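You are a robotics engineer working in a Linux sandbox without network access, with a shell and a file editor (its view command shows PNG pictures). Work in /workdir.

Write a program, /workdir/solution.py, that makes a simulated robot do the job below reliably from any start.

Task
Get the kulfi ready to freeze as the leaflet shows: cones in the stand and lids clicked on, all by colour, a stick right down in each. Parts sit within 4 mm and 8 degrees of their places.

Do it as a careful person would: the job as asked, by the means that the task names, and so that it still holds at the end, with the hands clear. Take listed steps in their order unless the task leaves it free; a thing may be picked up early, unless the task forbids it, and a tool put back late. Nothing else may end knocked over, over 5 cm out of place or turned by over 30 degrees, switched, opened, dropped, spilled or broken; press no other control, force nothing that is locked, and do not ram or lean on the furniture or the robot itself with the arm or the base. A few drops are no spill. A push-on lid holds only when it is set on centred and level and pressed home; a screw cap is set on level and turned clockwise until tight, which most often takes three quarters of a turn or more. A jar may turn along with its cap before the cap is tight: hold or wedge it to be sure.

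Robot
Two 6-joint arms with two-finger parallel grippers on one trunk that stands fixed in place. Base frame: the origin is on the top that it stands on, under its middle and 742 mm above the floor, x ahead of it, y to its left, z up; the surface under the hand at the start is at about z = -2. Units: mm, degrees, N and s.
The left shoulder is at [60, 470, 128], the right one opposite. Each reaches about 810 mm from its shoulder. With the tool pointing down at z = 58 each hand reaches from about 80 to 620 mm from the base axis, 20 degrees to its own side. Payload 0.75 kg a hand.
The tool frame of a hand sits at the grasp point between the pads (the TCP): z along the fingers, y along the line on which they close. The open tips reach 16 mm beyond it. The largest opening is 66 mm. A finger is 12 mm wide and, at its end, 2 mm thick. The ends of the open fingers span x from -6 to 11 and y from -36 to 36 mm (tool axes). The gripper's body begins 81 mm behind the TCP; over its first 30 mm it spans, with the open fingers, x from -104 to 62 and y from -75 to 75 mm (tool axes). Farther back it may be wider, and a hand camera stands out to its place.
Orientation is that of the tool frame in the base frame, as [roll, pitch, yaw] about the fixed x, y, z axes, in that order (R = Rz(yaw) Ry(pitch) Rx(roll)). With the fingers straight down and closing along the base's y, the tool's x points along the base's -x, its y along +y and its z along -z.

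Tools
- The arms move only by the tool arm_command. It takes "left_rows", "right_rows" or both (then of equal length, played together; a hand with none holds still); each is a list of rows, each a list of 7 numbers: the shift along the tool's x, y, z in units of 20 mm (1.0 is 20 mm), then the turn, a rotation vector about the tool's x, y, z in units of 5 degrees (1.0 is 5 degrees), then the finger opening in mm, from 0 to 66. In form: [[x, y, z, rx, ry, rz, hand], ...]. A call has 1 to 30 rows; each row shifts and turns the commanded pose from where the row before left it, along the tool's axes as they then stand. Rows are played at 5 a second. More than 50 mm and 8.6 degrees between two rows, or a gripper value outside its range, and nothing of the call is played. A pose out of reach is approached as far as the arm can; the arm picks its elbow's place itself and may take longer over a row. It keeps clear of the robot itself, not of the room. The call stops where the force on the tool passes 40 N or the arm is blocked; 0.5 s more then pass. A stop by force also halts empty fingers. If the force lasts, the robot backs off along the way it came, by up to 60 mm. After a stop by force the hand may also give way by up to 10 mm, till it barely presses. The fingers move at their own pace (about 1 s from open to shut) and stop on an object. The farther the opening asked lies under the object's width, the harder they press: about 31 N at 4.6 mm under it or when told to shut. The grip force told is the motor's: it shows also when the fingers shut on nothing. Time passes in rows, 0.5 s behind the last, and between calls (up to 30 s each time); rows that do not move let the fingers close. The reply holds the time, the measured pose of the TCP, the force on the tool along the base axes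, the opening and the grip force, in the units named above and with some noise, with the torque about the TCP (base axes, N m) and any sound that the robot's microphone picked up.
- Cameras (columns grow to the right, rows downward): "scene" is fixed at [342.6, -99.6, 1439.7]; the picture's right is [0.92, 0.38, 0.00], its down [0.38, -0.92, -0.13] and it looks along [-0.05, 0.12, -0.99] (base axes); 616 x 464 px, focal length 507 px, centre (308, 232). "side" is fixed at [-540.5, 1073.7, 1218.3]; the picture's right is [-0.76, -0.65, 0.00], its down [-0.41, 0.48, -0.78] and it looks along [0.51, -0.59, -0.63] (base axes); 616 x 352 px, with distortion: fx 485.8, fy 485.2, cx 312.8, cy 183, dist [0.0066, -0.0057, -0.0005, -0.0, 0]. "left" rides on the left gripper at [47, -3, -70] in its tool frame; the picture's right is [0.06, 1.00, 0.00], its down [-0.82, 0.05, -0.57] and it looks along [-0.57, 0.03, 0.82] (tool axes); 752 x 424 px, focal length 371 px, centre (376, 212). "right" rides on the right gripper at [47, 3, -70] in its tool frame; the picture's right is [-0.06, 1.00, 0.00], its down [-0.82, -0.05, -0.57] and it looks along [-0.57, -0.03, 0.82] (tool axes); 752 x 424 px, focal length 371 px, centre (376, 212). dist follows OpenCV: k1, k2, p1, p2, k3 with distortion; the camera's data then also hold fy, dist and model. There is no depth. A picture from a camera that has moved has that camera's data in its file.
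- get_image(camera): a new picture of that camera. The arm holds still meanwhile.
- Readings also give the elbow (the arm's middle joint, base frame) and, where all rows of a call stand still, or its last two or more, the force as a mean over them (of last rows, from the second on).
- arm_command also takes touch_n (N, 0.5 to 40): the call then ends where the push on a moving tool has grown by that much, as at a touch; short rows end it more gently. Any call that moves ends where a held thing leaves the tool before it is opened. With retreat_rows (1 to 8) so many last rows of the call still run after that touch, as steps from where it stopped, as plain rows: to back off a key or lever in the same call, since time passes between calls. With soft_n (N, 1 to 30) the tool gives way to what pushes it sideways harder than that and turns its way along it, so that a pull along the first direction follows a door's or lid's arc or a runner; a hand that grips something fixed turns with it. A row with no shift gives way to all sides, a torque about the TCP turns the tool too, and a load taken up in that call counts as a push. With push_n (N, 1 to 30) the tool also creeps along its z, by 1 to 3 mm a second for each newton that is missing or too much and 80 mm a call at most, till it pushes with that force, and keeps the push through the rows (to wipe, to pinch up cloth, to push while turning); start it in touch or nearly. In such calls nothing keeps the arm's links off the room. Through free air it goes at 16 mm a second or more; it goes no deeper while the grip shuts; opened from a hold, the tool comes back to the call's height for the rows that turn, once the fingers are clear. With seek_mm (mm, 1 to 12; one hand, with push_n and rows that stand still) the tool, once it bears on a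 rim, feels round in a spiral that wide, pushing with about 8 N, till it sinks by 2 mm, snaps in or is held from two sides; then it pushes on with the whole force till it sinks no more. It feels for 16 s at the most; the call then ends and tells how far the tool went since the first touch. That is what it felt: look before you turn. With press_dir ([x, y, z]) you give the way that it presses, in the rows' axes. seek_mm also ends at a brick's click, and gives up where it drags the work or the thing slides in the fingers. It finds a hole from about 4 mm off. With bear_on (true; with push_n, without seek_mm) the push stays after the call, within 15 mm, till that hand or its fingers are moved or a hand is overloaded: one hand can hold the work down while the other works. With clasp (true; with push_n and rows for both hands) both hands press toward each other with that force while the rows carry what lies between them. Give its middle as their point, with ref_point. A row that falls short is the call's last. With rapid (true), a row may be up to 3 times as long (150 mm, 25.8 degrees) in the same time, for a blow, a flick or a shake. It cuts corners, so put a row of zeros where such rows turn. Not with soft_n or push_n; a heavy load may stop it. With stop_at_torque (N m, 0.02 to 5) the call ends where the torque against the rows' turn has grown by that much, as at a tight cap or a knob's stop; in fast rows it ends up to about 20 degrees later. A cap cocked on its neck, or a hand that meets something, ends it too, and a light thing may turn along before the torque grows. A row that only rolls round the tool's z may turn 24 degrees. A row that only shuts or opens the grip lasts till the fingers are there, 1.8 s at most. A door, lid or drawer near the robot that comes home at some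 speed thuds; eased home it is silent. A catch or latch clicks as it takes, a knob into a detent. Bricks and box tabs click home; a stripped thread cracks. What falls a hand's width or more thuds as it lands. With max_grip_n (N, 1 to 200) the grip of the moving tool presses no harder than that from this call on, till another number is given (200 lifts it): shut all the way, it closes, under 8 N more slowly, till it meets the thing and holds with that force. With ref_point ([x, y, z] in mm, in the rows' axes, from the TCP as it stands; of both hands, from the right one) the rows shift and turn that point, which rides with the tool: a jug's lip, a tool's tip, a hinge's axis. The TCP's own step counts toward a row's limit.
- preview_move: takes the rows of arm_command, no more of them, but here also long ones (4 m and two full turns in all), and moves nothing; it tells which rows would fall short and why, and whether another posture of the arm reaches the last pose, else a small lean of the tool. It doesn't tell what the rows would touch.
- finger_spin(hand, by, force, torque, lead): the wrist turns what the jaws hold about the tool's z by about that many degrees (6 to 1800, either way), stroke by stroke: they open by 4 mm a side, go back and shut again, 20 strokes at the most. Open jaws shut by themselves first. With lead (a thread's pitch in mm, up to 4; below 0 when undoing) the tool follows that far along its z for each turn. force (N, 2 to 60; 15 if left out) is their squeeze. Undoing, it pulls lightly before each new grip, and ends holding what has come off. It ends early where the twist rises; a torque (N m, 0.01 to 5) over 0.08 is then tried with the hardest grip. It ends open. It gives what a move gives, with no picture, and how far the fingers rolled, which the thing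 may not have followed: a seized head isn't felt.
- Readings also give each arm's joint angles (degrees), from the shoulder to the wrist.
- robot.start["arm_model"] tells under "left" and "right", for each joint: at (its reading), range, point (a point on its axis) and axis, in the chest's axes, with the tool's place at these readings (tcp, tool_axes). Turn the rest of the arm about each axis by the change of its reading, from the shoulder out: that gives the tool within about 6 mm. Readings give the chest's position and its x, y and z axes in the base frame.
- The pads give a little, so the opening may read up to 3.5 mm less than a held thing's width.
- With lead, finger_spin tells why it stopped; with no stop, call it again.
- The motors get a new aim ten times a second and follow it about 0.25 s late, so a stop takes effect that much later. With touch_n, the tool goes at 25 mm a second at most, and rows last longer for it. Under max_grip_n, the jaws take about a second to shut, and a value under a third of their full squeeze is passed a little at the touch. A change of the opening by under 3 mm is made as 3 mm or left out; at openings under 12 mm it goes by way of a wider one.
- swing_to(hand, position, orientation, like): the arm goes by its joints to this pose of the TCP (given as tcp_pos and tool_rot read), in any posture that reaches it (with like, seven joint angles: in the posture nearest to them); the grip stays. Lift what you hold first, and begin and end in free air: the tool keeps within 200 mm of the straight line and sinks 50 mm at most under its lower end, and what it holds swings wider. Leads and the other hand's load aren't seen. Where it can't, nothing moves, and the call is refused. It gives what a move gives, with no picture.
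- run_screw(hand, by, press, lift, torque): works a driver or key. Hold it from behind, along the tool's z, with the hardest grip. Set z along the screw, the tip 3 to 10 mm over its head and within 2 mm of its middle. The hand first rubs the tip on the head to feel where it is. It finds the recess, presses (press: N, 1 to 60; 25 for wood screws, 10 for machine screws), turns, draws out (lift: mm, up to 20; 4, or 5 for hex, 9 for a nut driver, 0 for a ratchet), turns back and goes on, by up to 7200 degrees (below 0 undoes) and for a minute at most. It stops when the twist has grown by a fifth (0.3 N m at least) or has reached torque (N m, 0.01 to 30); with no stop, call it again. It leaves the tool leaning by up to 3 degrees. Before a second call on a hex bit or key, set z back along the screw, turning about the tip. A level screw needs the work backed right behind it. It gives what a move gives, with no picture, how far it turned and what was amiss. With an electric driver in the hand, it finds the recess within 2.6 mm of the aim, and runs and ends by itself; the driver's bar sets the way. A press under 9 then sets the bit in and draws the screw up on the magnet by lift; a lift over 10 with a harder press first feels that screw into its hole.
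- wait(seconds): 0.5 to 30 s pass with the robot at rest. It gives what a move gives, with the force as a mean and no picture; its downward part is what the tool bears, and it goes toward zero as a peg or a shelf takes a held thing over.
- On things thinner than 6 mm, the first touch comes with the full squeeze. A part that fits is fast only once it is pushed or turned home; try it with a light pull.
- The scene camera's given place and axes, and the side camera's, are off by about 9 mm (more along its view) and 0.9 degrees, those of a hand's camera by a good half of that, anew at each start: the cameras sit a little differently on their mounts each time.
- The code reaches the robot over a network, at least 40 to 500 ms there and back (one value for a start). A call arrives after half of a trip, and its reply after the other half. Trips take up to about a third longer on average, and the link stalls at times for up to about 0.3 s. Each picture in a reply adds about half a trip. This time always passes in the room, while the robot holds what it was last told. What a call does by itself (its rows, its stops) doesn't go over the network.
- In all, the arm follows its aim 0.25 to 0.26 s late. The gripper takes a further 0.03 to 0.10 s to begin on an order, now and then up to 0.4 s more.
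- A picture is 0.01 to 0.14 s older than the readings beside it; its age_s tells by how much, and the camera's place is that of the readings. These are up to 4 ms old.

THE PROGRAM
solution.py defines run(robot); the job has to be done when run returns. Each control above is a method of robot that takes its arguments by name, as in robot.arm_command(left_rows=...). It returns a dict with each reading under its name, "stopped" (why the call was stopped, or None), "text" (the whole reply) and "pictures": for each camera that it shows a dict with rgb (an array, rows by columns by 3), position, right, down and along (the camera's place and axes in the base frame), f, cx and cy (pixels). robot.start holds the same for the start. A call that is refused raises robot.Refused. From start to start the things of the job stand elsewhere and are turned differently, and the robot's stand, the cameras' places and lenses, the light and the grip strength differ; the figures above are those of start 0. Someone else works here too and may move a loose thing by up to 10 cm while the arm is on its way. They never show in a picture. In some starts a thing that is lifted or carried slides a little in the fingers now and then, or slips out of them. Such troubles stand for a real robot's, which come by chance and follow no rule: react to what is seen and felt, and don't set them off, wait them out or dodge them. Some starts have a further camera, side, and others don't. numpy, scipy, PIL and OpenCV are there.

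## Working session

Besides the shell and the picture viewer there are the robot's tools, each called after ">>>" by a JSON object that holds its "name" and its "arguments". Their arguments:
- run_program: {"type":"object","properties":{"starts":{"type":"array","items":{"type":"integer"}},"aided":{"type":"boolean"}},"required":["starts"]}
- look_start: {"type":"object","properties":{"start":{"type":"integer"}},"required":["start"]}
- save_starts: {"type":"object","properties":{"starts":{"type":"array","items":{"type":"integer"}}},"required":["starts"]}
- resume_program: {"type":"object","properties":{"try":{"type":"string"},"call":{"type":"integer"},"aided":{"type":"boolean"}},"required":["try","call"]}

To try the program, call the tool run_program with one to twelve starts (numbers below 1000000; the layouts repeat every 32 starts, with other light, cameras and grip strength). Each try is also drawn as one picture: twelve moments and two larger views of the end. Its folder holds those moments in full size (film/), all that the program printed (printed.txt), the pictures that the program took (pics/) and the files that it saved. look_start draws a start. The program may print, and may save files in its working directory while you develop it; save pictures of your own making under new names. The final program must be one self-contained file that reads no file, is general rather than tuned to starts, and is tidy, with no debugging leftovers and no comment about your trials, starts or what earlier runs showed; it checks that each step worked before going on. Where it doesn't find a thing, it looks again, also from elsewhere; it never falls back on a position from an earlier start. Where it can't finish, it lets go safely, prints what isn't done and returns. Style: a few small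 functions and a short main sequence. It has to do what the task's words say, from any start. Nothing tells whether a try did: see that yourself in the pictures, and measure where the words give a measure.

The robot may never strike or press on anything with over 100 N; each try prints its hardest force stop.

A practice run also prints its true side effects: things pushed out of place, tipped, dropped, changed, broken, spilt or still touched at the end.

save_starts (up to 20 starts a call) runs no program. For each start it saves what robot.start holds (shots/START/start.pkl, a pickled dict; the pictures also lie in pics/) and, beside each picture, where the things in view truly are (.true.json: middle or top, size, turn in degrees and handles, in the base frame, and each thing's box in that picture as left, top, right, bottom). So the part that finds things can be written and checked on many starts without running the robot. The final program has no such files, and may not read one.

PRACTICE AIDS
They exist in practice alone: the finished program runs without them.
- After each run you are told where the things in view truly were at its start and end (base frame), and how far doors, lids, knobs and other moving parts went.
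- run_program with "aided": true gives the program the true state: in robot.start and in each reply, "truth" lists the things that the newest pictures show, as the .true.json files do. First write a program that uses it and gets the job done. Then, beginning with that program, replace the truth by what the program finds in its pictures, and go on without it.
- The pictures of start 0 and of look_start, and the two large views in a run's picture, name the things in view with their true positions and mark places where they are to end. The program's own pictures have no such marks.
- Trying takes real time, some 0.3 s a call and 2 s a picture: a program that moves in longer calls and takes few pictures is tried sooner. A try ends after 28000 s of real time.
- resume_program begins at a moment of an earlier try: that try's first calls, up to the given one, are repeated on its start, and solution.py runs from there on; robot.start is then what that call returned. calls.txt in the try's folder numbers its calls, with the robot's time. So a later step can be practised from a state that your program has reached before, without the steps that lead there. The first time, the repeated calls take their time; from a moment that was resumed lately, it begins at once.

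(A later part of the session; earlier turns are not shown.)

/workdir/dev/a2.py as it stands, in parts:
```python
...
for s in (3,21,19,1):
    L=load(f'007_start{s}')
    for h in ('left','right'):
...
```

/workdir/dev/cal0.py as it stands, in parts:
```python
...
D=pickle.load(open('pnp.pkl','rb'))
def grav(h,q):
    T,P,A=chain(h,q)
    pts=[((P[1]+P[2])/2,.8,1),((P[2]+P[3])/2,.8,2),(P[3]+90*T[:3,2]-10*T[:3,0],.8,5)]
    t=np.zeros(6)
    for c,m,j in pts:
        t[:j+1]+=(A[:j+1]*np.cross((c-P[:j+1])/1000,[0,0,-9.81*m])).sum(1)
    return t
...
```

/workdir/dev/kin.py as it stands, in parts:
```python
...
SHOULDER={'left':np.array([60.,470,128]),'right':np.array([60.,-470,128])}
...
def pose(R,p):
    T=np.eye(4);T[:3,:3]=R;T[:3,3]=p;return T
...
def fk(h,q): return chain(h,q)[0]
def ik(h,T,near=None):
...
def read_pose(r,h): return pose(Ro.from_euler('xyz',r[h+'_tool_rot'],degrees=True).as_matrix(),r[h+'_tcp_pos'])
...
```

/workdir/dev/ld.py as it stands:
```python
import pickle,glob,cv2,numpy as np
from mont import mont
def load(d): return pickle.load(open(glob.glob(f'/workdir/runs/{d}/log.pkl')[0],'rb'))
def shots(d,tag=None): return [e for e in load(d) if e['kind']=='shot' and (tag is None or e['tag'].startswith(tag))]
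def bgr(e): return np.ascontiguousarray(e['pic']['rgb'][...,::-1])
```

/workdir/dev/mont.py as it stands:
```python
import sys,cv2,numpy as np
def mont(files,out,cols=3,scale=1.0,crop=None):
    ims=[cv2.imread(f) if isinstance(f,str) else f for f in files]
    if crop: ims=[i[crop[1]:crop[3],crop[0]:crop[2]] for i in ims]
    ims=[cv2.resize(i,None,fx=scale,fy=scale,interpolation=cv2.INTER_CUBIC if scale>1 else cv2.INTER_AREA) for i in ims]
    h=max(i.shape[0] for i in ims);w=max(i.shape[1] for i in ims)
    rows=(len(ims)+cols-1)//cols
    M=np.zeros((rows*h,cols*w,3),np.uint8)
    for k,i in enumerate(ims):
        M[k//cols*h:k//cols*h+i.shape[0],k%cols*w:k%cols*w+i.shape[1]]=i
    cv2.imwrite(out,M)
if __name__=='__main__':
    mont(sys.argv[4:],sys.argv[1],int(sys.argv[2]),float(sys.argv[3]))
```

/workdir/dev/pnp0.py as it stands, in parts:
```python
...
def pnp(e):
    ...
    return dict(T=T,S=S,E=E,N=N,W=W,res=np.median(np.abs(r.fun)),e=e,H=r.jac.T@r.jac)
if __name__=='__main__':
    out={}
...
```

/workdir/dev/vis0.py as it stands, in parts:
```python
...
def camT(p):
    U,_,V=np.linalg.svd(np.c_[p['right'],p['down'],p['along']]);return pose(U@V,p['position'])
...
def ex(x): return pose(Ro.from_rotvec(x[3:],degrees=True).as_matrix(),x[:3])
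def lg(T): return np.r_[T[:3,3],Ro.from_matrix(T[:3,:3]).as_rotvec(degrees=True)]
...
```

>>> {"name": "run_program", "arguments": {"starts": [0], "aided": true}}

```text
start 0: the program ran to its end; ended at 83 s after 88 calls; force stops 0; side effects: none; picture: runs/008_start0/film.png
truly, at the start (base frame, mm): kulfi stand middle [319.0, -7.0, 25.0], turned -84.0 degrees; blue kulfi cone middle [463.0, 427.0, 50.0], turned 85.0 degrees; kulfi stick middle [224.0, -359.0, 75.0], turned -98.0 degrees; green kulfi cone middle [269.0, 401.0, 50.0], turned -96.0 degrees; kulfi stick middle [273.0, -366.0, 75.0], turned -98.0 degrees; orange kulfi cone middle [458.0, 214.0, 50.0], turned -154.0 degrees; kulfi stick middle [323.0, -373.0, 75.0], turned -98.0 degrees; pink kulfi cone middle [317.0, 357.0, 50.0], turned -177.0 degrees; kulfi stick middle [372.0, -380.0, 75.0], turned -98.0 degrees; brown kulfi cone middle [213.0, 168.0, 15.0], turned 6.0 degrees; blue kulfi lid middle [225.0, -242.0, 19.0], turned 168.0 degrees; green kulfi lid middle [378.0, -305.0, 19.0], turned -98.0 degrees; orange kulfi lid middle [491.0, -279.0, 16.0], turned 83.0 degrees; pink kulfi lid middle [289.0, -292.0, 19.0], turned -98.0 degrees; brown kulfi lid middle [344.0, -224.0, 19.0], turned -98.0 degrees; lid board middle [333.0, -299.0, 19.0], turned -98.0 degrees
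truly, at the end (base frame, mm): kulfi stand middle [319.0, -7.0, 25.0], turned -84.0 degrees; blue kulfi cone middle [463.0, 427.0, 50.0], turned 85.0 degrees; kulfi stick middle [224.0, -359.0, 75.0], turned -98.0 degrees; green kulfi cone middle [269.0, 401.0, 50.0], turned -96.0 degrees; kulfi stick middle [273.0, -366.0, 75.0], turned -98.0 degrees; orange kulfi cone middle [458.0, 214.0, 50.0], turned -154.0 degrees; kulfi stick middle [323.0, -373.0, 75.0], turned -98.0 degrees; pink kulfi cone middle [317.0, 357.0, 50.0], turned -177.0 degrees; kulfi stick middle [372.0, -380.0, 75.0], turned -98.0 degrees; brown kulfi cone middle [213.0, 168.0, 15.0], turned 6.0 degrees; kulfi stick middle [422.0, -387.0, 75.0], turned -98.0 degrees; blue kulfi lid middle [225.0, -242.0, 19.0], turned 168.0 degrees; green kulfi lid middle [378.0, -305.0, 19.0], turned -98.0 degrees; orange kulfi lid middle [491.0, -279.0, 16.0], turned 83.0 degrees; pink kulfi lid middle [289.0, -292.0, 19.0], turned -98.0 degrees; brown kulfi lid middle [344.0, -224.0, 19.0], turned -98.0 degrees
1.37 -0.45 -0.35 -0.15  0.03]
right 0.17 [-0.    1.98  0.81  0.25  0.16  0.06] [ 0.13 -1.65 -0.61 -0.12  0.    0.11]
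right 0.0 [-0.21  1.71  0.36  0.31  0.13 -0.04] [ 0.21 -1.71 -0.36 -0.31 -0.13  0.04]
right -0.17 [-0.47  1.37  0.32  0.26 -0.07 -0.78] [ 0.33 -1.7  -0.52 -0.39 -0.1   0.62]
right -0.33 [-0.44  0.67  0.32 -0.2  -0.41 -0.83] [ 0.17 -1.34 -0.72 -0.07  0.08  0.5 ]
right -0.5 [-0.53  0.53 -0.05 -0.18 -0.35 -0.92] [ 0.13 -1.53 -0.55 -0.22 -0.15  0.42]
right -0.67 [-0.79  0.19 -0.2  -0.2  -0.45 -1.19] [ 0.26 -1.52 -0.6  -0.33 -0.22  0.52]
right -0.83 [-0.9  -0.14 -0.27 -0.17 -0.72 -1.3 ] [ 0.23 -1.53 -0.73 -0.49 -0.11  0.47]
right -1.0 [-0.92 -0.71 -0.33 -0.67 -1.05 -1.33] [ 0.12 -1.29 -0.87 -0.13  0.05  0.33]
right -1.0 [-0.92 -0.71 -0.33 -0.67 -1.05 -1.33] [ 0.12 -1.29 -0.87 -0.13  0.05  0.33]
right -0.83 [-1.   -0.75 -0.32 -0.65 -1.24 -1.42] [ 0.34 -0.92 -0.68 -0.01  0.41  0.59]
right -0.67 [-0.74 -0.71 -0.32 -0.44 -1.27 -1.16] [ 0.21 -0.62 -0.48 -0.09  0.6   0.49]
right -0.5 [-0.71 -0.71 -0.35 -0.27 -1.15 -1.12] [ 0.31 -0.29 -0.25 -0.13  0.65  0.62]
right -0.33 [-0.39 -0.71 -0.07 -0.26 -1.06 -0.4 ] [ 0.12  0.04 -0.33 -0.01  0.73  0.07]
right -0.17 [-0.4  -0.67  0.01 -0.19 -0.69 -0.4 ] [ 0.26  0.33 -0.21  0.05  0.52  0.23]
right 0.0 [-0.31 -0.2   0.1   0.1  -0.3  -0.31] [ 0.31  0.2  -0.1  -0.1   0.3   0.31]
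right 0.17 [-0.07 -0.21  0.65  0.18 -0.34 -0.07] [ 0.2   0.55 -0.45 -0.04  0.51  0.24]
right 0.33 [ 0.13  0.06  0.95  0.21 -0.34  0.13] [ 0.13  0.61 -0.55  0.06  0.67  0.21]
right 0.5 [ 0.11  0.38  1.19  0.6  -0.35  0.18] [ 0.29  0.62 -0.59 -0.2   0.85  0.32]
right 0.67 [ 0.12  0.75  1.31  0.63 -0.03  0.18] [ 0.42  0.59 -0.51 -0.1   0.7   0.49]
right 0.83 [0.47 1.19 1.38 0.72 0.4  0.4 ] [ 0.2   0.48 -0.38 -0.05  0.44  0.43]
right 1.0 [0.5  1.41 1.72 0.71 0.51 0.42] [ 0.3   0.59 -0.52  0.09  0.49  0.58]
right -1 [-0.97 -0.96  0.19 -0.24 -1.08 -1.08] [ 0.17 -1.04 -1.39 -0.56  0.08  0.08]
right 1 [0.39 1.7  1.29 0.75 0.33 0.32] [ 0.41  0.3  -0.09  0.05  0.67  0.68]
right -1 [-0.65 -0.72  0.05 -0.66 -1.06 -0.66] [-0.15 -1.28 -1.25 -0.14  0.06 -0.34]
right 1 [0.52 1.19 1.31 0.9  0.77 0.45] [ 0.28  0.81 -0.11 -0.1   0.23  0.55]
right 0 [0.27 0.94 1.07 0.32 0.19 0.24] [-0.27 -0.94 -1.07 -0.32 -0.19 -0.24]
right -1 [-0.48 -0.82  0.05 -0.62 -1.04 -0.49] [-0.32 -1.18 -1.25 -0.18  0.04 -0.51]
right 0 [ 0.05 -0.64  0.32 -0.16 -0.67  0.05] [-0.05  0.64 -0.32  0.16  0.67 -0.05]
right 1 [0.83 1.41 1.56 1.   0.35 0.75] [-0.03  0.59 -0.36 -0.2   0.65  0.25]
```

```bash
cd /workdir; head -40 runs/008_start0/printed.txt | cut -c5- | tr -s ' '
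```

```text
 -1.0 [-0.82 -2.48 -0.7 -0.66 -1.05 -1.05] [ 0.02 0.48 -0.5 -0.14 0.05 0.05]
 -0.6 [-0.45 -1.96 -0.36 -0.66 -1.01 -0.68] [-0.03 0.76 -0.36 0.18 0.41 0.08]
 -0.2 [-0.17 -1.27 0.38 -0.31 -0.82 -0.42] [ 0.01 0.87 -0.62 0.15 0.62 0.22]
 0.2 [-0.06 -0.37 0.81 0.15 -0.36 0.18] [ 0.22 0.77 -0.57 0.01 0.56 0.02]
 0.6 [ 0.3 0.34 1.35 0.27 -0.15 0.61] [ 0.18 0.86 -0.63 0.21 0.75 -0.01]
 1.0 [0.69 1.39 1.46 0.47 0.54 1.01] [ 0.11 0.61 -0.26 0.33 0.46 -0.01]
 1.0 [0.64 1.42 1.44 0.57 0.57 0.95] [ 0.16 0.58 -0.24 0.23 0.43 0.05]
 0.83 [0.71 1.45 1.48 0.75 0.58 0.97] [-0.04 0.22 -0.48 -0.09 0.25 -0.14]
 0.67 [0.7 1.44 1.39 0.52 0.68 1.01] [-0.16 -0.11 -0.59 0.01 -0.01 -0.35]
 0.5 [0.6 1.43 1.4 0.49 0.57 0.82] [-0.2 -0.43 -0.8 -0.09 -0.07 -0.32]
 0.33 [0.35 1.44 1.32 0.47 0.53 0.59] [-0.09 -0.77 -0.92 -0.2 -0.2 -0.25]
 0.17 [0.15 1.42 1.11 0.38 0.29 0.4 ] [-0.01 -1.08 -0.91 -0.25 -0.12 -0.24]
 0.0 [ 0.08 1.48 1.04 0.25 -0.09 0.26] [-0.08 -1.48 -1.04 -0.25 0.09 -0.26]
 -0.17 [ 0.06 1.24 0.96 0.1 -0.18 0.28] [-0.19 -1.57 -1.16 -0.24 0.01 -0.45]
 -0.33 [-0.11 1.04 0.61 -0.11 -0.26 0.1 ] [-0.16 -1.7 -1.01 -0.15 -0.07 -0.43]
 -0.5 [-0.26 0.69 0.31 -0.21 -0.33 -0.58] [-0.14 -1.69 -0.91 -0.19 -0.17 0.08]
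 -0.67 [-0.34 0.43 0.18 -0.42 -0.59 -0.69] [-0.19 -1.76 -0.98 -0.11 -0.07 0.02]
 -0.83 [-0.56 0.14 -0.22 -0.64 -0.57 -0.71] [-0.11 -1.81 -0.78 -0.02 -0.26 -0.13]
 -1.0 [-0.57 -0.19 -0.48 -0.8 -0.73 -0.83] [-0.23 -1.81 -0.72 0. -0.27 -0.17]
 -1.0 [-0.56 -0.16 -0.55 -0.8 -0.68 -0.82] [-0.24 -1.84 -0.65 0. -0.32 -0.18]
 -0.83 [-0.55 -0.17 -0.55 -0.85 -0.81 -0.79] [-0.12 -1.5 -0.45 0.19 -0.02 -0.04]
 -0.67 [-0.55 -0.17 -0.55 -0.85 -0.81 -0.79] [ 0.02 -1.17 -0.25 0.32 0.15 0.13]
 -0.5 [-0.51 -0.25 -0.44 -0.58 -0.71 -0.82] [ 0.11 -0.75 -0.16 0.18 0.21 0.32]
 -0.33 [-0.49 -0.21 -0.53 -0.33 -0.32 -0.75] [ 0.23 -0.46 0.13 0.06 -0.02 0.42]
 -0.17 [-0.38 -0.24 -0.07 -0.01 -0.26 -0.25] [ 0.25 -0.09 -0.13 -0.12 0.09 0.09]
 0.0 [-0.03 -0.18 0.02 -0.08 0.02 0.2 ] [ 0.03 0.18 -0.02 0.08 -0.02 -0.2 ]
 0.17 [ 0.12 -0.26 0.69 -0.01 -0.1 0.38] [ 0.01 0.59 -0.49 0.14 0.27 -0.22]
 0.33 [ 0.27 0.15 0.67 -0. 0.17 0.5 ] [ 0. 0.52 -0.27 0.27 0.16 -0.17]
 0.5 [0.31 0.44 0.79 0.44 0.18 0.63] [ 0.09 0.56 -0.19 -0.04 0.32 -0.13]
 0.67 [0.27 0.63 1.23 0.47 0.22 0.54] [ 0.27 0.71 -0.43 0.06 0.44 0.13]
 0.83 [0.5 0.87 1.58 0.48 0.28 0.74] [ 0.16 0.8 -0.58 0.19 0.55 0.09]
 1.0 [0.78 1.24 1.66 0.53 0.61 0.99] [ 0.02 0.76 -0.46 0.27 0.39 0.01]
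 -1 [-0.72 -0.54 -0.02 -0.51 -0.8 -0.75] [-0.08 -1.46 -1.18 -0.29 -0.2 -0.25]
 1 [0.65 1.4 1.17 0.54 0.75 0.78] [0.15 0.6 0.03 0.26 0.25 0.22]
 -1 [-0.84 -0.27 -0.48 -0.45 -0.58 -1.06] [ 0.04 -1.73 -0.72 -0.35 -0.42 0.06]
 1 [0.31 0.89 1.66 0.55 0.99 0.75] [ 0.49 1.11 -0.46 0.25 0.01 0.25]
 0 [ 0.22 0.95 1.37 -0.04 0.31 0.08] [-0.22 -0.95 -1.37 0.04 -0.31 -0.08]
 -1 [-0.39 -0.56 -0.15 -0.83 -0.69 -0.65] [-0.41 -1.44 -1.05 0.03 -0.31 -0.35]
 0 [-0.44 -0.61 -0.09 0.24 0.03 -0.72] [ 0.44 0.61 0.09 -0.24 -0.03 0.72]
 1 [0.33 0.97 1.95 0.78 0.39 0.58] [ 0.47 1.03 -0.75 0.02 0.61 0.42]
```

```bash
cd /workdir/dev; cat > cal1.py <<'E'
from vis0 import *
from cal0 import grav,D
BL=dict(cam=6,off=6,bp=3,br=2,sag=4,scale=1,lash=6,gl=4,tp=3,tr=2,ln=3,cosq=6,sinq=6)
PR=dict(cam=[5,5,5,.5,.5,.5],off=3,bp=10,br=1,sag=1,scale=5,lash=1,gl=1,tp=5,tr=2,ln=3,cosq=1,sinq=1)
def unpack(x,names):
    d={k:np.zeros(n) for k,n in BL.items()};i=0
    for k in names: d[k]=x[i:i+BL[k]]*PR[k];i+=BL[k]
    return d
def dirs(d):
    out={};last={}
    for e in load(d):
        if e['kind']!='move': continue
        h=e['h'];q=ik(h,read_pose(e['r'],h));q0,s=last.get(h,(q,np.zeros(6)))
        s=np.clip(s+(q-q0)/.3,-1,1);last[h]=q,s;out[e['r']['clock']]=s
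    return out
def fit(O,h,names,DI,g0=.05):
    Q=[ik(h,read_pose(o['e']['r'],h)) for o in O];G=[grav(h,q) for q in Q]
    X=ex(np.mean([lg(np.linalg.inv(read_pose(o['e']['r'],h))@camT(o['e']['pic'])) for o in O],0))
    Sg=[DI[o['e']['r']['clock']] for o in O]
    def res(x):
        d=unpack(x,names);out=[]
        B=pose(np.eye(3),SHOULDER[h]);B=B@ex(np.r_[d['bp'],d['br'],0])@np.linalg.inv(B);C=ex(np.r_[d['tp'],d['tr'],0])@X@ex(d['cam'])
        for o,q,g,sg in zip(O,Q,G,Sg):
            t=np.tanh(g/g0);gl=d['gl']
            T=B@fk(h,q+d['off']+np.r_[0,d['sag'],0]*g+d['lash']*sg+np.r_[0,gl[0],0,gl[1:]]*t+d['cosq']*np.cos(np.radians(q))+d['sinq']*np.sin(np.radians(q)))@C
            Tt=o['T'].copy();Tt[:3,3]*=1+d['scale'][0]/100
            out.append(lg(np.linalg.inv(o['S']@Tt)@T))
        return np.array(out)
    Ws=[np.linalg.cholesky(np.linalg.inv(np.linalg.inv(o['H'])*1.0+np.diag([.2,.2,.2,.05,.05,.05])**2)).T for o in O]
    r=least_squares(lambda x:np.r_[np.concatenate([W@e for W,e in zip(Ws,res(x))]),x],np.zeros(sum(BL[k] for k in names)),loss='soft_l1',max_nfev=12)
    return r.cost,unpack(r.x,names)
base=['cam','off','bp','sag','scale']
for d,OO in D.items():
    DI=dirs(d)
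    for h in('left','right'):
        O=[o for o in OO if o['e']['h']==h]
        print(d,h,len(O),round(fit(O,h,base,DI)[0]),end=' ')
        for k in (['lash'],['gl'],['br'],['cosq','sinq']):
            c,p=fit(O,h,base+k,DI);print(k[0],round(c),p[k[0]] if len(k)==1 else '',end=' ')
        c,p=fit(O,h,base+['lash','gl','br'],DI);print('\n    all',round(c),*[f'{k} {p[k]}' for k in base+['lash','gl','br']])
E
python3 cal1.py | tr -s ' '
```

```text
006_start0 left 26 714 lash 366 [ 0.05 0.01 0. 0.03 0.16 -0.28] gl 267 [-0.05 -0.15 -0.32 0.07] br 696 [-0.14 0.11] cosq 480 
 all 636 cam [ 0.74 -3.19 -1.03 0.14 0.05 -0.1 ] off [ 1.12 -0.04 -0.22 -4.31 -1.43 -3.73] bp [-2.77 -1.85 -1.51] sag [ 0.05 -0.08 -0.06 -0.01] scale [-0.14] lash [ 0.14 0.06 0.03 0.02 0.07 -0.36] gl [-0. -0.22 -0.13 0.02] br [-0.09 0.12]
006_start0 right 19 67 lash 41 [ 0.05 -0.03 -0.04 0.1 -0.01 -0.06] gl 45 [ 0.02 0. -0.08 -0.02] br 53 [-0.04 -0.24] cosq 50 
 all 35 cam [-1.42 1.36 1.54 -0.05 -0.01 -0. ] off [-0.59 -0.21 0.31 2.24 -1.33 -0.31] bp [-0.15 -0.71 0.06] sag [ 0.04 0.09 -0.12 -0.04] scale [2.81] lash [ 0.04 -0.03 -0.05 0.1 -0.03 -0.03] gl [-0.02 -0.03 -0.14 -0.01] br [-0.05 -0.24]
006_start3 left 17 146 lash 155 [-0.13 -0.02 -0.01 0.03 0.09 -0.19] gl 55 [-0.02 -0.23 -0.12 -0.01] br 31 [-0.08 -0.02] cosq 33 
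 all 61 cam [-1.26 1.17 2.55 -0.06 -0.05 -0.08] off [ 1.03 0.02 0.2 -2.61 -1.01 -1.58] bp [-0.33 -1.2 -1.98] sag [ 0. 0.06 -0.17 -0.04] scale [5.08] lash [-0.03 0. 0.03 0.05 0.06 -0.18] gl [ 0. -0.18 -0.11 0. ] br [-0.07 0.08]
006_start3 right 16 99 lash 106 [-0.06 0.18 0.14 -0.03 0.14 0.04] gl 90 [-0.05 -0.06 -0.13 0.03] br 101 [ 0.04 -0.08] cosq 119 
 all 123 cam [-2.56 -3.59 -1.76 0.2 -0.08 -0.05] off [ 0.97 -0.03 -0.06 -1.16 -1.73 -0.6 ] bp [-0.12 -0.19 -1.46] sag [ 0.03 -0.01 -0.04 0.03] scale [-1.17] lash [-0. 0.18 0.16 -0.09 0.16 0.02] gl [-0. -0.1 0.05 0.01] br [-0.01 -0.05]
006_start5 left 24 87 lash 58 [-0. 0.02 0.04 0.09 0.01 0.05] gl 77 [0.02 0.03 0.1 0.01] br 71 [-0.19 0.2 ] cosq 64 
 all 54 cam [-2.14 4.58 -3.23 -0.17 -0.03 -0.01] off [ 0.23 0.28 1. 0.16 0.9 -0.24] bp [ 0.95 -3.93 0.26] sag [-0.02 -0.23 -0.28 0.16] scale [3.24] lash [0.01 0.03 0.06 0.08 0.03 0.05] gl [0.03 0.06 0.19 0.05] br [-0.29 0.2 ]
006_start5 right 20 68 lash 58 [0.02 0.02 0.06 0.07 0.02 0.12] gl 108 [-0. -0.06 -0.08 0.02] br 50 [-0.02 0.67] cosq 74 
 all 64 cam [ 0.54 -2.04 0.01 0.12 -0.03 0.03] off [-0.35 -0.04 0.05 -0.73 1.21 1.66] bp [ 0.41 0.93 -0.42] sag [-0.04 0.04 -0.09 0.01] scale [2.51] lash [0.02 0.07 0.05 0.07 0.03 0.14] gl [-0. -0.02 -0.05 -0.01] br [0.19 0.3 ]
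```

```bash
cd /workdir/dev; python3 - <<'E'
s=open('cal1.py').read()
a=s.index("    r=least_squares");b=s.index("base=['cam'")
s=s[:a]+'''    f=lambda x:np.array([W@e for W,e in zip(Ws,res(x))]);x=np.zeros(sum(BL[k] for k in names))
    for it in range(7):
        r=f(x);w=np.repeat(1/(1+(r**2).sum(1)/20) if it>1 else np.ones(len(r)),6)
        J=np.array([(f(x+dx)-r).ravel()/1e-3 for dx in np.eye(len(x))*1e-3]).T
        x-=np.linalg.solve(J.T*w@J+np.eye(len(x)),J.T*w@r.ravel()+x)
    return 20*np.log1p((f(x)**2).sum(1)/20).sum()+x@x,unpack(x,names)
'''+s[b:]
open('cal1.py','w').write(s)
E
python3 cal1.py | tr -s ' '
```

```text
006_start0 left 26 176 lash 154 [0.01 0. 0.01 0.04 0.05 0.15] gl 174 [ 0.04 -0.01 0.04 0.1 ] br 168 [-0.22 -0.46] cosq 148 
 all 142 cam [ 1.91 -7.6 -7.89 0.14 -0.05 -0.17] off [ 1.38 0.35 0.58 -4.44 -2.5 -3.51] bp [-9.17 3.74 -1.66] sag [ 0. -0.31 0.07 0.65] scale [3.37] lash [0.01 0.01 0.02 0.05 0.05 0.18] gl [ 0.04 -0.01 -0.02 0.21] br [-0.1 -0.4]
006_start0 right 19 102 lash 86 [ 0.04 -0.01 -0.03 0.09 -0.02 -0.09] gl 99 [ 0.07 0.06 -0.02 -0. ] br 69 [-0.16 -0.52] cosq 95 
 all 46 cam [-1.66 1.91 0.82 0.03 0.05 0.04] off [-0.6 0.09 1.16 2.31 -1.39 -0.31] bp [-1.22 -2.21 0.82] sag [-0.01 -0.25 -0.72 -0. ] scale [3.34] lash [ 0.05 -0.01 -0.01 0.11 -0. -0.03] gl [ 0.01 0.06 -0.03 0.07] br [-0.44 -0.4 ]
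006_start3 left 17 72 lash 64 [ 0.03 0.01 0.01 0.08 -0. -0.17] gl 70 [-0.02 0.03 0.14 0.1 ] br 71 [-0.1 -0.01] cosq 57 
 all 59 cam [-1.61 -0.01 7.96 0.14 0.02 -0.02] off [ 1.07 -0.43 2.38 -2.59 -1.32 -1.54] bp [-0.61 -1.35 -3.42] sag [-0.02 -0.46 -1.1 -0.8 ] scale [3.42] lash [ 0.03 0.01 0.01 0.09 0.01 -0.17] gl [-0.05 0.08 0.25 0.13] br [0.14 0.12]
006_start3 right 16 125 lash 98 [-0.02 0.11 0.13 0.01 0.09 0.05] gl 124 [ 0.03 -0.03 -0.05 0.02] br 125 [-0.36 0.23] cosq 120 
 all 98 cam [-2.55 -0.84 -8.77 0.64 -0.26 -0.19] off [ 0.55 0.47 -1.2 -1.28 -2.18 -1.03] bp [-6.8 -2.46 1.66] sag [-0.03 0.18 -0.21 -0.01] scale [3.12] lash [-0.02 0.11 0.13 0.01 0.09 0.05] gl [ 0.05 0. -0.01 0.02] br [-0.16 0.06]
006_start5 left 24 185 lash 143 [-0.01 0.02 0.05 0.09 0.02 0.04] gl 182 [0. 0.06 0.23 0.02] br 179 [-0.29 0.17] cosq 166 
 all 134 cam [-2.05 4.81 -4.09 -0.17 -0.05 -0.02] off [ 0.2 0.11 0.71 0.11 0.8 -0.27] bp [ 1.46 -4.04 -0.33] sag [-0.01 -0.13 -0.27 -0.04] scale [3.44] lash [0. 0.02 0.06 0.1 0.03 0.05] gl [0.01 0.05 0.31 0.06] br [-0.21 0.2 ]
006_start5 right 20 163 lash 136 [0.02 0.03 0.06 0.07 0.04 0.13] gl 157 [-0.04 0.03 -0.09 -0.07] br 117 [-0.06 0.7 ] cosq 143 
 all 86 cam [ 0.79 -1.16 -1.51 0.23 0.03 0.09] off [ 0.36 -0.49 0.13 -0.81 1.24 2.38] bp [ 4.14 -2.61 -0.96] sag [-0.02 -0.02 -0.39 0.13] scale [3.33] lash [0.03 0.03 0.06 0.08 0.04 0.09] gl [-0.05 0.02 -0.05 -0.08] br [-0.02 0.66]
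```

```bash
cd /workdir; mkdir -p src; cat > src/a_geo.py <<'E'
"""Kulfi job: cones into the stand, lids clicked on, a stick down in each, all by colour."""
from dataclasses import dataclass

import cv2
import numpy as np
from scipy.spatial.transform import Rotation

# ---------------------------------------------------------------- geometry (mm, degrees)

X, Y, Z = np.eye(3)
inv = np.linalg.inv


def norm(v):
    return np.linalg.norm(v, axis=-1)


def unit(v):
    return v / np.maximum(norm(v), 1e-9)[..., None]


def shift(p):
    """Pose (or stack of poses) that moves by p."""
    p = np.asarray(p, float)
    pose = np.tile(np.eye(4), p.shape[:-1] + (1, 1))
    pose[..., :3, 3] = p
    return pose


def turn(axis, angle):
    """Pose (or stack of poses) that turns about axis 0, 1 or 2."""
    a, i, j = np.radians(angle), (axis + 1) % 3, (axis + 2) % 3
    pose = np.tile(np.eye(4), np.shape(a) + (1, 1))
    pose[..., i, i] = pose[..., j, j] = np.cos(a)
    pose[..., j, i], pose[..., i, j] = np.sin(a), -np.sin(a)
    return pose


def to_pose(step):
    """Pose of a shift and a rotation vector."""
    step = np.array(step, float)
    pose = shift(step[..., :3])
    pose[..., :3, :3] = Rotation.from_rotvec(step[..., 3:], degrees=True).as_matrix()
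    return pose


def to_step(pose):
    spin = Rotation.from_matrix(pose[..., :3, :3]).as_rotvec(degrees=True)
    return np.concatenate([pose[..., :3, 3], spin], -1)


def apply(pose, points):
    points = np.asarray(points, float)
    if points.ndim == 1:
        return pose[..., :3, :3] @ points + pose[..., :3, 3]
    return points @ np.swapaxes(pose[..., :3, :3], -1, -2) + pose[..., None, :3, 3]


def along(axis, origin):
    """Pose with its z on the axis and its y level."""
    z = unit(axis)
    return shift(origin) @ turn(2, heading(z)) @ turn(1, np.degrees(np.arccos(np.clip(z[..., 2], -1, 1))))


def heading(v):
    return np.degrees(np.arctan2(v[..., 1], v[..., 0]))


def lean(pose):
    return np.degrees(np.arccos(np.clip(pose[..., 2, 2], -1, 1)))


def grid(*axes):
    return [a.ravel() for a in np.meshgrid(*axes, indexing="ij")]


# ---------------------------------------------------------------- arm model

LOW = np.array([-175, -104, 22, -175, 12, -175.0])
HIGH = np.array([175, 70, 160, 175, 126, 175.0])
UPPER_ARM, CRANK, FOREARM, HAND = 305.85, 11.23, 300.0, 199.75
FRICTION = np.array([0.13, 1.0, 0.25, 0.13, 0.25, 0.1])  # a joint stops so far short of its command
DROOP = np.array([0, 0.5, 0.55, 0, 0, 0])
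# Expected size of an arm's errors: camera mount, joint zeros, footing, give under gravity.
ERROR_SIZE = np.r_[6, 6, 6, 0.4, 0.4, 0.4, 2, 1.5, 1.5, 3, 3, 3, 4, 4, 3, 0.4, 0.4, 0.05, 0.3, 0.5, 0.5]


def forward(q):
    """Elbow, wrist and tool poses, seen from the shoulder."""
    q = np.moveaxis(q, -1, 0)
    elbow = turn(2, q[0]) @ turn(1, q[1] + CRANK) @ shift(UPPER_ARM * Z)
    wrist = elbow @ turn(1, q[2] - CRANK) @ shift(FOREARM * Z)
    return elbow, wrist, wrist @ turn(2, q[3]) @ turn(1, q[4]) @ turn(2, q[5]) @ shift(HAND * Z)


def inverse(tool):
    """Joint angles for tool poses seen from the shoulder; out of reach, the elbow is under its limit."""
    wrist = apply(tool, -HAND * Z)
    cos = np.clip((norm(wrist) ** 2 - UPPER_ARM ** 2 - FOREARM ** 2) / (2 * UPPER_ARM * FOREARM), -1, 1)
    bend = np.arccos(cos)
    upper = np.arctan2(norm(wrist[..., :2]), wrist[..., 2]) - np.arctan2(FOREARM * np.sin(bend), UPPER_ARM + FOREARM * cos)
    m = turn(1, -np.degrees(upper + bend)) @ turn(2, -heading(wrist)) @ tool
    q = [np.radians(heading(wrist)), upper, bend, np.arctan2(m[..., 1, 2], m[..., 0, 2]),
         np.arccos(np.clip(m[..., 2, 2], -1, 1)), np.arctan2(m[..., 2, 1], -m[..., 2, 0])]
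    return np.degrees(np.stack(q, -1)) + [0, -CRANK, CRANK, 0, 0, 0]


def joint_error(q, errors):
    """How far the links truly stand from the motors' readings."""
    a = np.radians(np.moveaxis(q, -1, 0))
    sin, cos = np.sin(a[1] + a[2]), np.cos(a[1] + a[2])
    elbow = 3.5 * sin + 0.7 * (cos * np.cos(a[3]) * np.sin(a[4]) + sin * np.cos(a[4]))
    load = [0 * sin, elbow + 5.9 * np.sin(a[1] + 0.2) - 5, elbow - 3.5, -0.7 * sin * np.sin(a[3]) * np.sin(a[4]),
            0.7 * (cos * np.sin(a[4]) + sin * np.cos(a[3]) * np.cos(a[4])), 0 * sin]
    return errors[6:12] + np.stack(load, -1) * np.r_[0, errors[17:], 0]
E
cat > src/b_vis.py <<'E'


# ---------------------------------------------------------------- the parts

HUES = {"blue": -138, "pink": -22, "green": 122, "brown": 19, "orange": 24}
HOLES = dict(zip(HUES, np.array([[-77.5, 32.4, 0], [-38.75, -32.4, 0], [0, 32.4, 0], [38.75, -32.4, 0], [77.5, 32.4, 0]])))
STAND_SIZE = np.array([230, 150, 54.0])
# Turned parts as (radius, height, whether the face that begins here has the part's colour).
PROFILES = {
    "ring": [(40, -1.2, 0), (24.9, -1.2, 1), (24.9, 0, 1), (19, 0, 0)],
    "cone": [(0, 0, 0), (12, 0, 0), (17.8, 61, 1), (18.6, 69, 0), (20.2, 85, 0), (4.5, 85, 0)],
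    "lid": [(0, 0, 1), (24.3, 0, 1), (24.3, 14, 1), (6.5, 14, 1), (6.5, 22, 1), (4.5, 22, 1), (4.5, 14, 0)],
    "stick": [(0, 0, 0), (2, 0.8, 0), (3, 3, 0), (3, 132, 0), (2, 134.2, 0), (0, 135, 0)],
}


def outline(kind, eye, count=48):
    """Edge points of a part seen from eye: places, directions, and the side (+-1 or 0) that alone is coloured."""
    r, z, paint = np.array(PROFILES[kind], float).T
    a = np.arctan2(eye[1], eye[0]) + (np.arange(count) + 0.5) * 2 * np.pi / count
    out = np.c_[np.cos(a), np.sin(a), 0 * a]
    dr, dz = np.diff(r), np.diff(z)
    facing = dz[:, None] * (out @ eye - r[:-1, None]) - (dr * (eye[2] - z[:-1]))[:, None] > 0
    edges = []
    for i in range(1, len(r) - 1):
        convex = dr[i - 1] * dz[i] - dz[i - 1] * dr[i] > 0
        seen = facing[i - 1] | facing[i] if convex else facing[i - 1] & facing[i]
        seen &= np.arange(count) % (1 if r[i] > 10 else 2 if r[i] > 3 else 6) == 0
        side = paint[i] * facing[i] - paint[i - 1] * facing[i - 1]
        edges.append(np.c_[r[i] * out + z[i] * Z, np.cross(Z, out), side][seen])
    for i in np.flatnonzero(dz > 5):
        cos = (r[i] + dr[i] / dz[i] * (eye[2] - z[i])) / max(norm(eye[:2]), 1e-6)
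        for sign in (-1, 1) if abs(cos) < 1 else ():
            b = np.arctan2(eye[1], eye[0]) + sign * np.arccos(cos)
            ends = np.outer(r[i:i + 2], [np.cos(b), np.sin(b), 0]) + np.outer(z[i:i + 2], Z)
            points = np.linspace(*ends, int(dz[i] / 3) + 2)[1:-1]
            edges.append([[*p, *unit(ends[1] - ends[0]), sign * paint[i]] for p in points])
    return np.concatenate(edges)


# ---------------------------------------------------------------- pictures

OPPONENT = np.float32([[0.25, 0.25, 0.25], [1, -0.5, -0.5], [0, 0.866, -0.866]])


def tint(colour):
    a = np.radians(HUES.get(colour, 35))
    return np.array([0, np.cos(a), np.sin(a)])


def sample(image, pixels, border=np.nan):
    flat = np.float32(pixels).reshape(-1, pixels.shape[-2], 2)
    values = cv2.remap(image, flat, None, cv2.INTER_LINEAR, borderValue=(border,) * 3)
    return values.reshape(pixels.shape[:-1] + image.shape[2:])


class View:
    """A hand camera's picture in brightness and two colour axes, with the fingers blanked."""

    def __init__(self, picture, camera, tool, opening):
        self.rgb, self.camera, self.eye = picture["rgb"], camera, camera[:3, 3]
        self.f, self.centre = picture["f"], np.array([picture["cx"], picture["cy"]]) - 0.5
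        self.image = cv2.GaussianBlur(np.float32(self.rgb), (0, 0), 0.7) @ OPPONENT.T
        dark = np.uint8(cv2.blur(self.rgb, (3, 3)).max(2) < 75)
        fingers = np.zeros_like(dark)
        for side in (-1, 1):
            corners = [[x, side * (opening / 2 + y), z] for z, wide, thick in ((19, 9, 6), (-25, 15, 30), (-45, 18, 48))
                       for x in (-wide, wide) for y in (-3, thick)]
            cv2.fillConvexPoly(fingers, cv2.convexHull(np.int32(self.project(apply(tool, corners)))), 1)
        self.image[cv2.dilate(fingers & dark, np.ones((5, 5), np.uint8)) > 0] = np.nan

    def project(self, points):
        local = (points - self.eye) @ self.camera[:3, :3]
        return local[..., :2] / np.maximum(local[..., 2:], 1) * self.f + self.centre

    def ray(self, pixels):
        flat = (pixels - self.centre) / self.f
        return unit(flat @ self.camera[:3, :2].T + self.camera[:3, 2])

    def at_height(self, pixels, z):
        ray = self.ray(pixels)
        return self.eye + ray * (z - self.eye[2]) / np.minimum(ray[..., 2:], -1e-3)
E
cat > dev/off.py <<'E'
"""offline helpers: calibrate old-format logs with the old PnP so pictures get true poses"""
import sys;sys.path.insert(0,'/workdir/dev')
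import pnp0,kin,pickle
from ld import *
exec(open('/workdir/src/a_geo.py').read())
def calib(d,h):
    S=[e for e in shots(d) if e['cam']==h]
    X0=to_pose(np.mean([to_step(inv(kin.read_pose(e['r'],h))@pnp0.camT(e['pic'])) for e in S],0))
    def tool(q,x): return shift(kin.SHOULDER[h])@to_pose(np.r_[x[12:17],0])@forward(q+joint_error(q,x))[2]
    O=[o for o in (pnp0.pnp(e) for e in S if e['tag']=='stand') if o and o['res']<.35]
    if len(O)<6: return []
    Q=np.array([kin.ik(h,kin.read_pose(o['e']['r'],h)) for o in O]);C=[]
    for o in O:
        T=o['T'].copy();T[:3,3]*=1.0335;C.append(o['S']@T)
    W=np.array([np.linalg.cholesky(inv(inv(o['H'])+np.diag([.2,.2,.2,.05,.05,.05])**2)).T for o in O])
    f=lambda x:np.einsum('nij,nj->ni',W,to_step(inv(C)@tool(Q,x*ERROR_SIZE)@X0@to_pose((x*ERROR_SIZE)[:6])))
    x=np.zeros(21)
    for it in range(9):
        r=f(x);w=np.repeat(1/(1+(r**2).sum(1)/20),6)
        J=np.array([(f(x+dx)-r).ravel()/1e-3 for dx in np.eye(len(x))*1e-3]).T
        x-=np.linalg.solve(J.T*w@J+np.eye(len(x)),J.T*w@r.ravel()+x)
    print(d,h,len(O),norm(f(x)).round(1),(x*ERROR_SIZE).round(1)[:17]);x*=ERROR_SIZE
    for e in S:
        e['tool']=tool(kin.ik(h,kin.read_pose(e['r'],h)),x);e['camera']=e['tool']@X0@to_pose(x[:6]);e['opening']=e['r'][h+'_grip_width'];e['run']=d
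    return S
if __name__=='__main__':
    A=[]
    for d in ['006_start0','006_start3','006_start5']+[f'007_start{s}' for s in (1,3,7,10,19,21)]:
        tr=list({(t['name'],tuple(np.round(np.array(t['centre'])/1))):t for e in shots(d) for t in e['truth']}.values())
        for h in('left','right'):
            for e in calib(d,h): e['truth']=tr;A.append(e)
    pickle.dump(A,open('/workdir/dev/views.pkl','wb'));print(len(A))
E
cd dev; python3 off.py | tr -s ' '; free -g | head -2; df -h /workdir | tail -1
```

```text
006_start0 left 26 [3.3 1.9 2. 3.2 3. 0.8 1.7 2.7 2.3 2.6 2.1 3.2 3.8 1.8 2.1 1.6 2.7 1.8 1.2 7.2 2.7 1.6 1.7 2.7 3.2 3.2] [ 1.9 -7.6 -7.9 0.1 -0.1 -0.1 1.3 0.5 -0.4 -4.4 -2.5 -3.5 -8.5 4. -1.4 -0.2 -0.5]
006_start0 right 19 [1.9 2.4 1.9 1.5 1.3 2.3 2.7 1.9 1.5 2.8 3.1 2.2 0.8 0.9 1.5 2.2 1.2 1.9 1.9] [-1.7 1.7 1.3 0. 0.1 0. -0.7 0.5 0.2 2.3 -1.5 -0.4 -2.2 -2.6 2. -0.1 -0.5]
006_start3 left 17 [1.4 2.8 1.8 2.8 2. 1.6 1.6 1.4 1.3 2.5 1.6 1.5 1.7 0.8 3. 3.4 2.6] [-1.7 -0.6 9.7 0. 0.1 0. 1.1 -0. 0.8 -2.6 -1.2 -1.7 -0.9 -0.9 -1.4 -0.3 -0.2]
006_start3 right 16 [3.9 8.3 3.4 2.2 2.1 1.7 1. 1.9 1.9 2.1 2.9 1. 3.6 4.8 1.6 3. ] [-2.6 -0.1 -9.9 0.7 -0.3 -0.2 0.6 0.1 -0.3 -1.3 -2.2 -0.9 -5.9 -2. 0.2 -0.2 0. ]
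006_start5 left 24 [5.1 1.9 3. 3.2 2.9 1.7 1.6 2.4 4.2 5.7 5.7 3.1 2.1 0.7 3.6 2.1 1.4 2.7 3.3 2.1 3.9 2. 2. 2.4] [-2. 4.7 -3.3 -0.2 -0.1 -0. 0.2 0.1 0.4 0.1 1.1 -0.2 1.4 -4.6 -0.3 -0.4 0.1]
006_start5 right 20 [3.4 3.4 1.8 3.2 1.5 3.3 3.1 1.9 1.4 2.8 2.1 3.1 5.1 1.7 2.3 2.1 1.9 1.4 1.1 3.5] [ 0.9 -1.1 -1.7 0.2 -0. 0. 0.3 -0.4 0.1 -0.8 1.2 2.5 3.9 -2.4 -0.9 0.2 0.5]
007_start1 left 11 [2.1 1. 2.3 1.2 0.4 1.7 0.7 1.7 1.1 1.2 1.4] [-2.1 -3. 4. -0. -0.1 -0.1 -1.1 -0.2 0.3 2.5 1.1 -1.4 9.5 -0. 0.6 0.2 0. ]
007_start1 right 9 [0.7 0.6 0.8 1.1 1.8 2.4 1.2 0.9 1.3] [ 2.7 -0.3 6.8 0.1 0. 0. 0.3 0.4 -0. -1.8 0.9 -0.4 3.2 2.8 0.7 -0. -0.1]
007_start3 left 12 [1.9 1.6 0.9 1.4 1.2 0.5 1.7 1.7 0.9 0.7 0.9 1.2] [-1.2 -1.4 10.6 0.1 -0. -0.1 0.9 -0.4 0.8 -2.6 -1.3 -1.9 0.2 -0. 0.8 0.1 0. ]
007_start3 right 7 [0.9 2.6 2.1 0.8 1.2 2.1 1.6] [ -2.9 0.4 -10.4 0.7 -0.1 -0.1 0.9 0.3 -0.4 -1.3 -2.1 -0.7 -3.7 -3.1 -0.2 -0.1 -0.1]
007_start7 left 11 [1.1 2.4 0.7 0.5 0.5 1.3 0.7 1. 1.5 2.1 1.5] [-1.4 3.4 3.7 -0. -0.1 -0. -1. -0.3 0.1 2.1 -1.5 1.9 1.2 -1.4 0.3 0.2 0.2]
007_start7 right 8 [0.8 0.6 0.9 0.7 1.4 0.4 0.8 1.7] [-5. -1.9 7.6 0.3 0.1 0.1 -0.1 0.5 0.1 -1.4 -0.4 2. -3.1 2. -0.5 0. -0.4]
007_start10 left 7 [1.6 1. 1.1 0.6 1.9 0.6 2. ] [-1.2 4.4 -6.9 0.3 0.6 0.4 0.5 0.1 0.2 -0.9 0.4 0.1 3.3 1.3 0.4 0.1 -0.3]
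007_start10 right 10 [1.1 1.2 1.3 1.7 1.3 0.9 1.1 0.8 1.7 1.5] [-3. 2.7 -9.7 0.1 -0. -0.1 0.5 -0.1 -0.3 -2. 3.5 -1.9 11.2 2.7 -0.6 -0.2 0.2]
007_start19 left 11 [ 1. 427.1 1.5 1.7 0.9 1.1 0.8 1.3 0.8 1.8 0.7] [ 1.1 1.1 13.4 0.4 -0.1 -0.1 0.5 0.1 0. -2.4 -0.6 1.3 0.1 0.3 1.1 -0. -0. ]
007_start19 right 12 [1.7 1.1 2. 1.3 1.1 2.2 0.9 0.8 2.2 1.4 1.2 1.2] [ 3.3 2.7 -0.6 0.4 0.5 0.3 -2.5 -0.5 -0.2 6. 1.5 -1.5 0.4 -4.8 -0.5 0.4 0.4]
007_start21 left 12 [1.3 1.8 0.7 1.2 1.4 0.6 0.9 2. 0.9 0.6 0.8 1.5] [-3.8 -5.1 3.5 -0.2 -0.3 -0.3 0.6 -0.3 -0.1 -1.2 1.2 -2.8 2.2 2.3 -0.5 -0.3 0.5]
007_start21 right 11 [0.6 1.5 0.8 1.2 0.9 0.8 1.1 1.1 0.5 1.2 1.5] [-1.6 -0.3 -6.6 -0.3 0.3 0.2 0.4 0. 0.1 -0.3 -0.5 -2.1 1.3 1. -0. -0.1 -0.2]
450
               total        used        free      shared  buff/cache   available
Mem:               3           0           2           0           1           3
/dev/vda        252G  2.6G   79G   4% /
```

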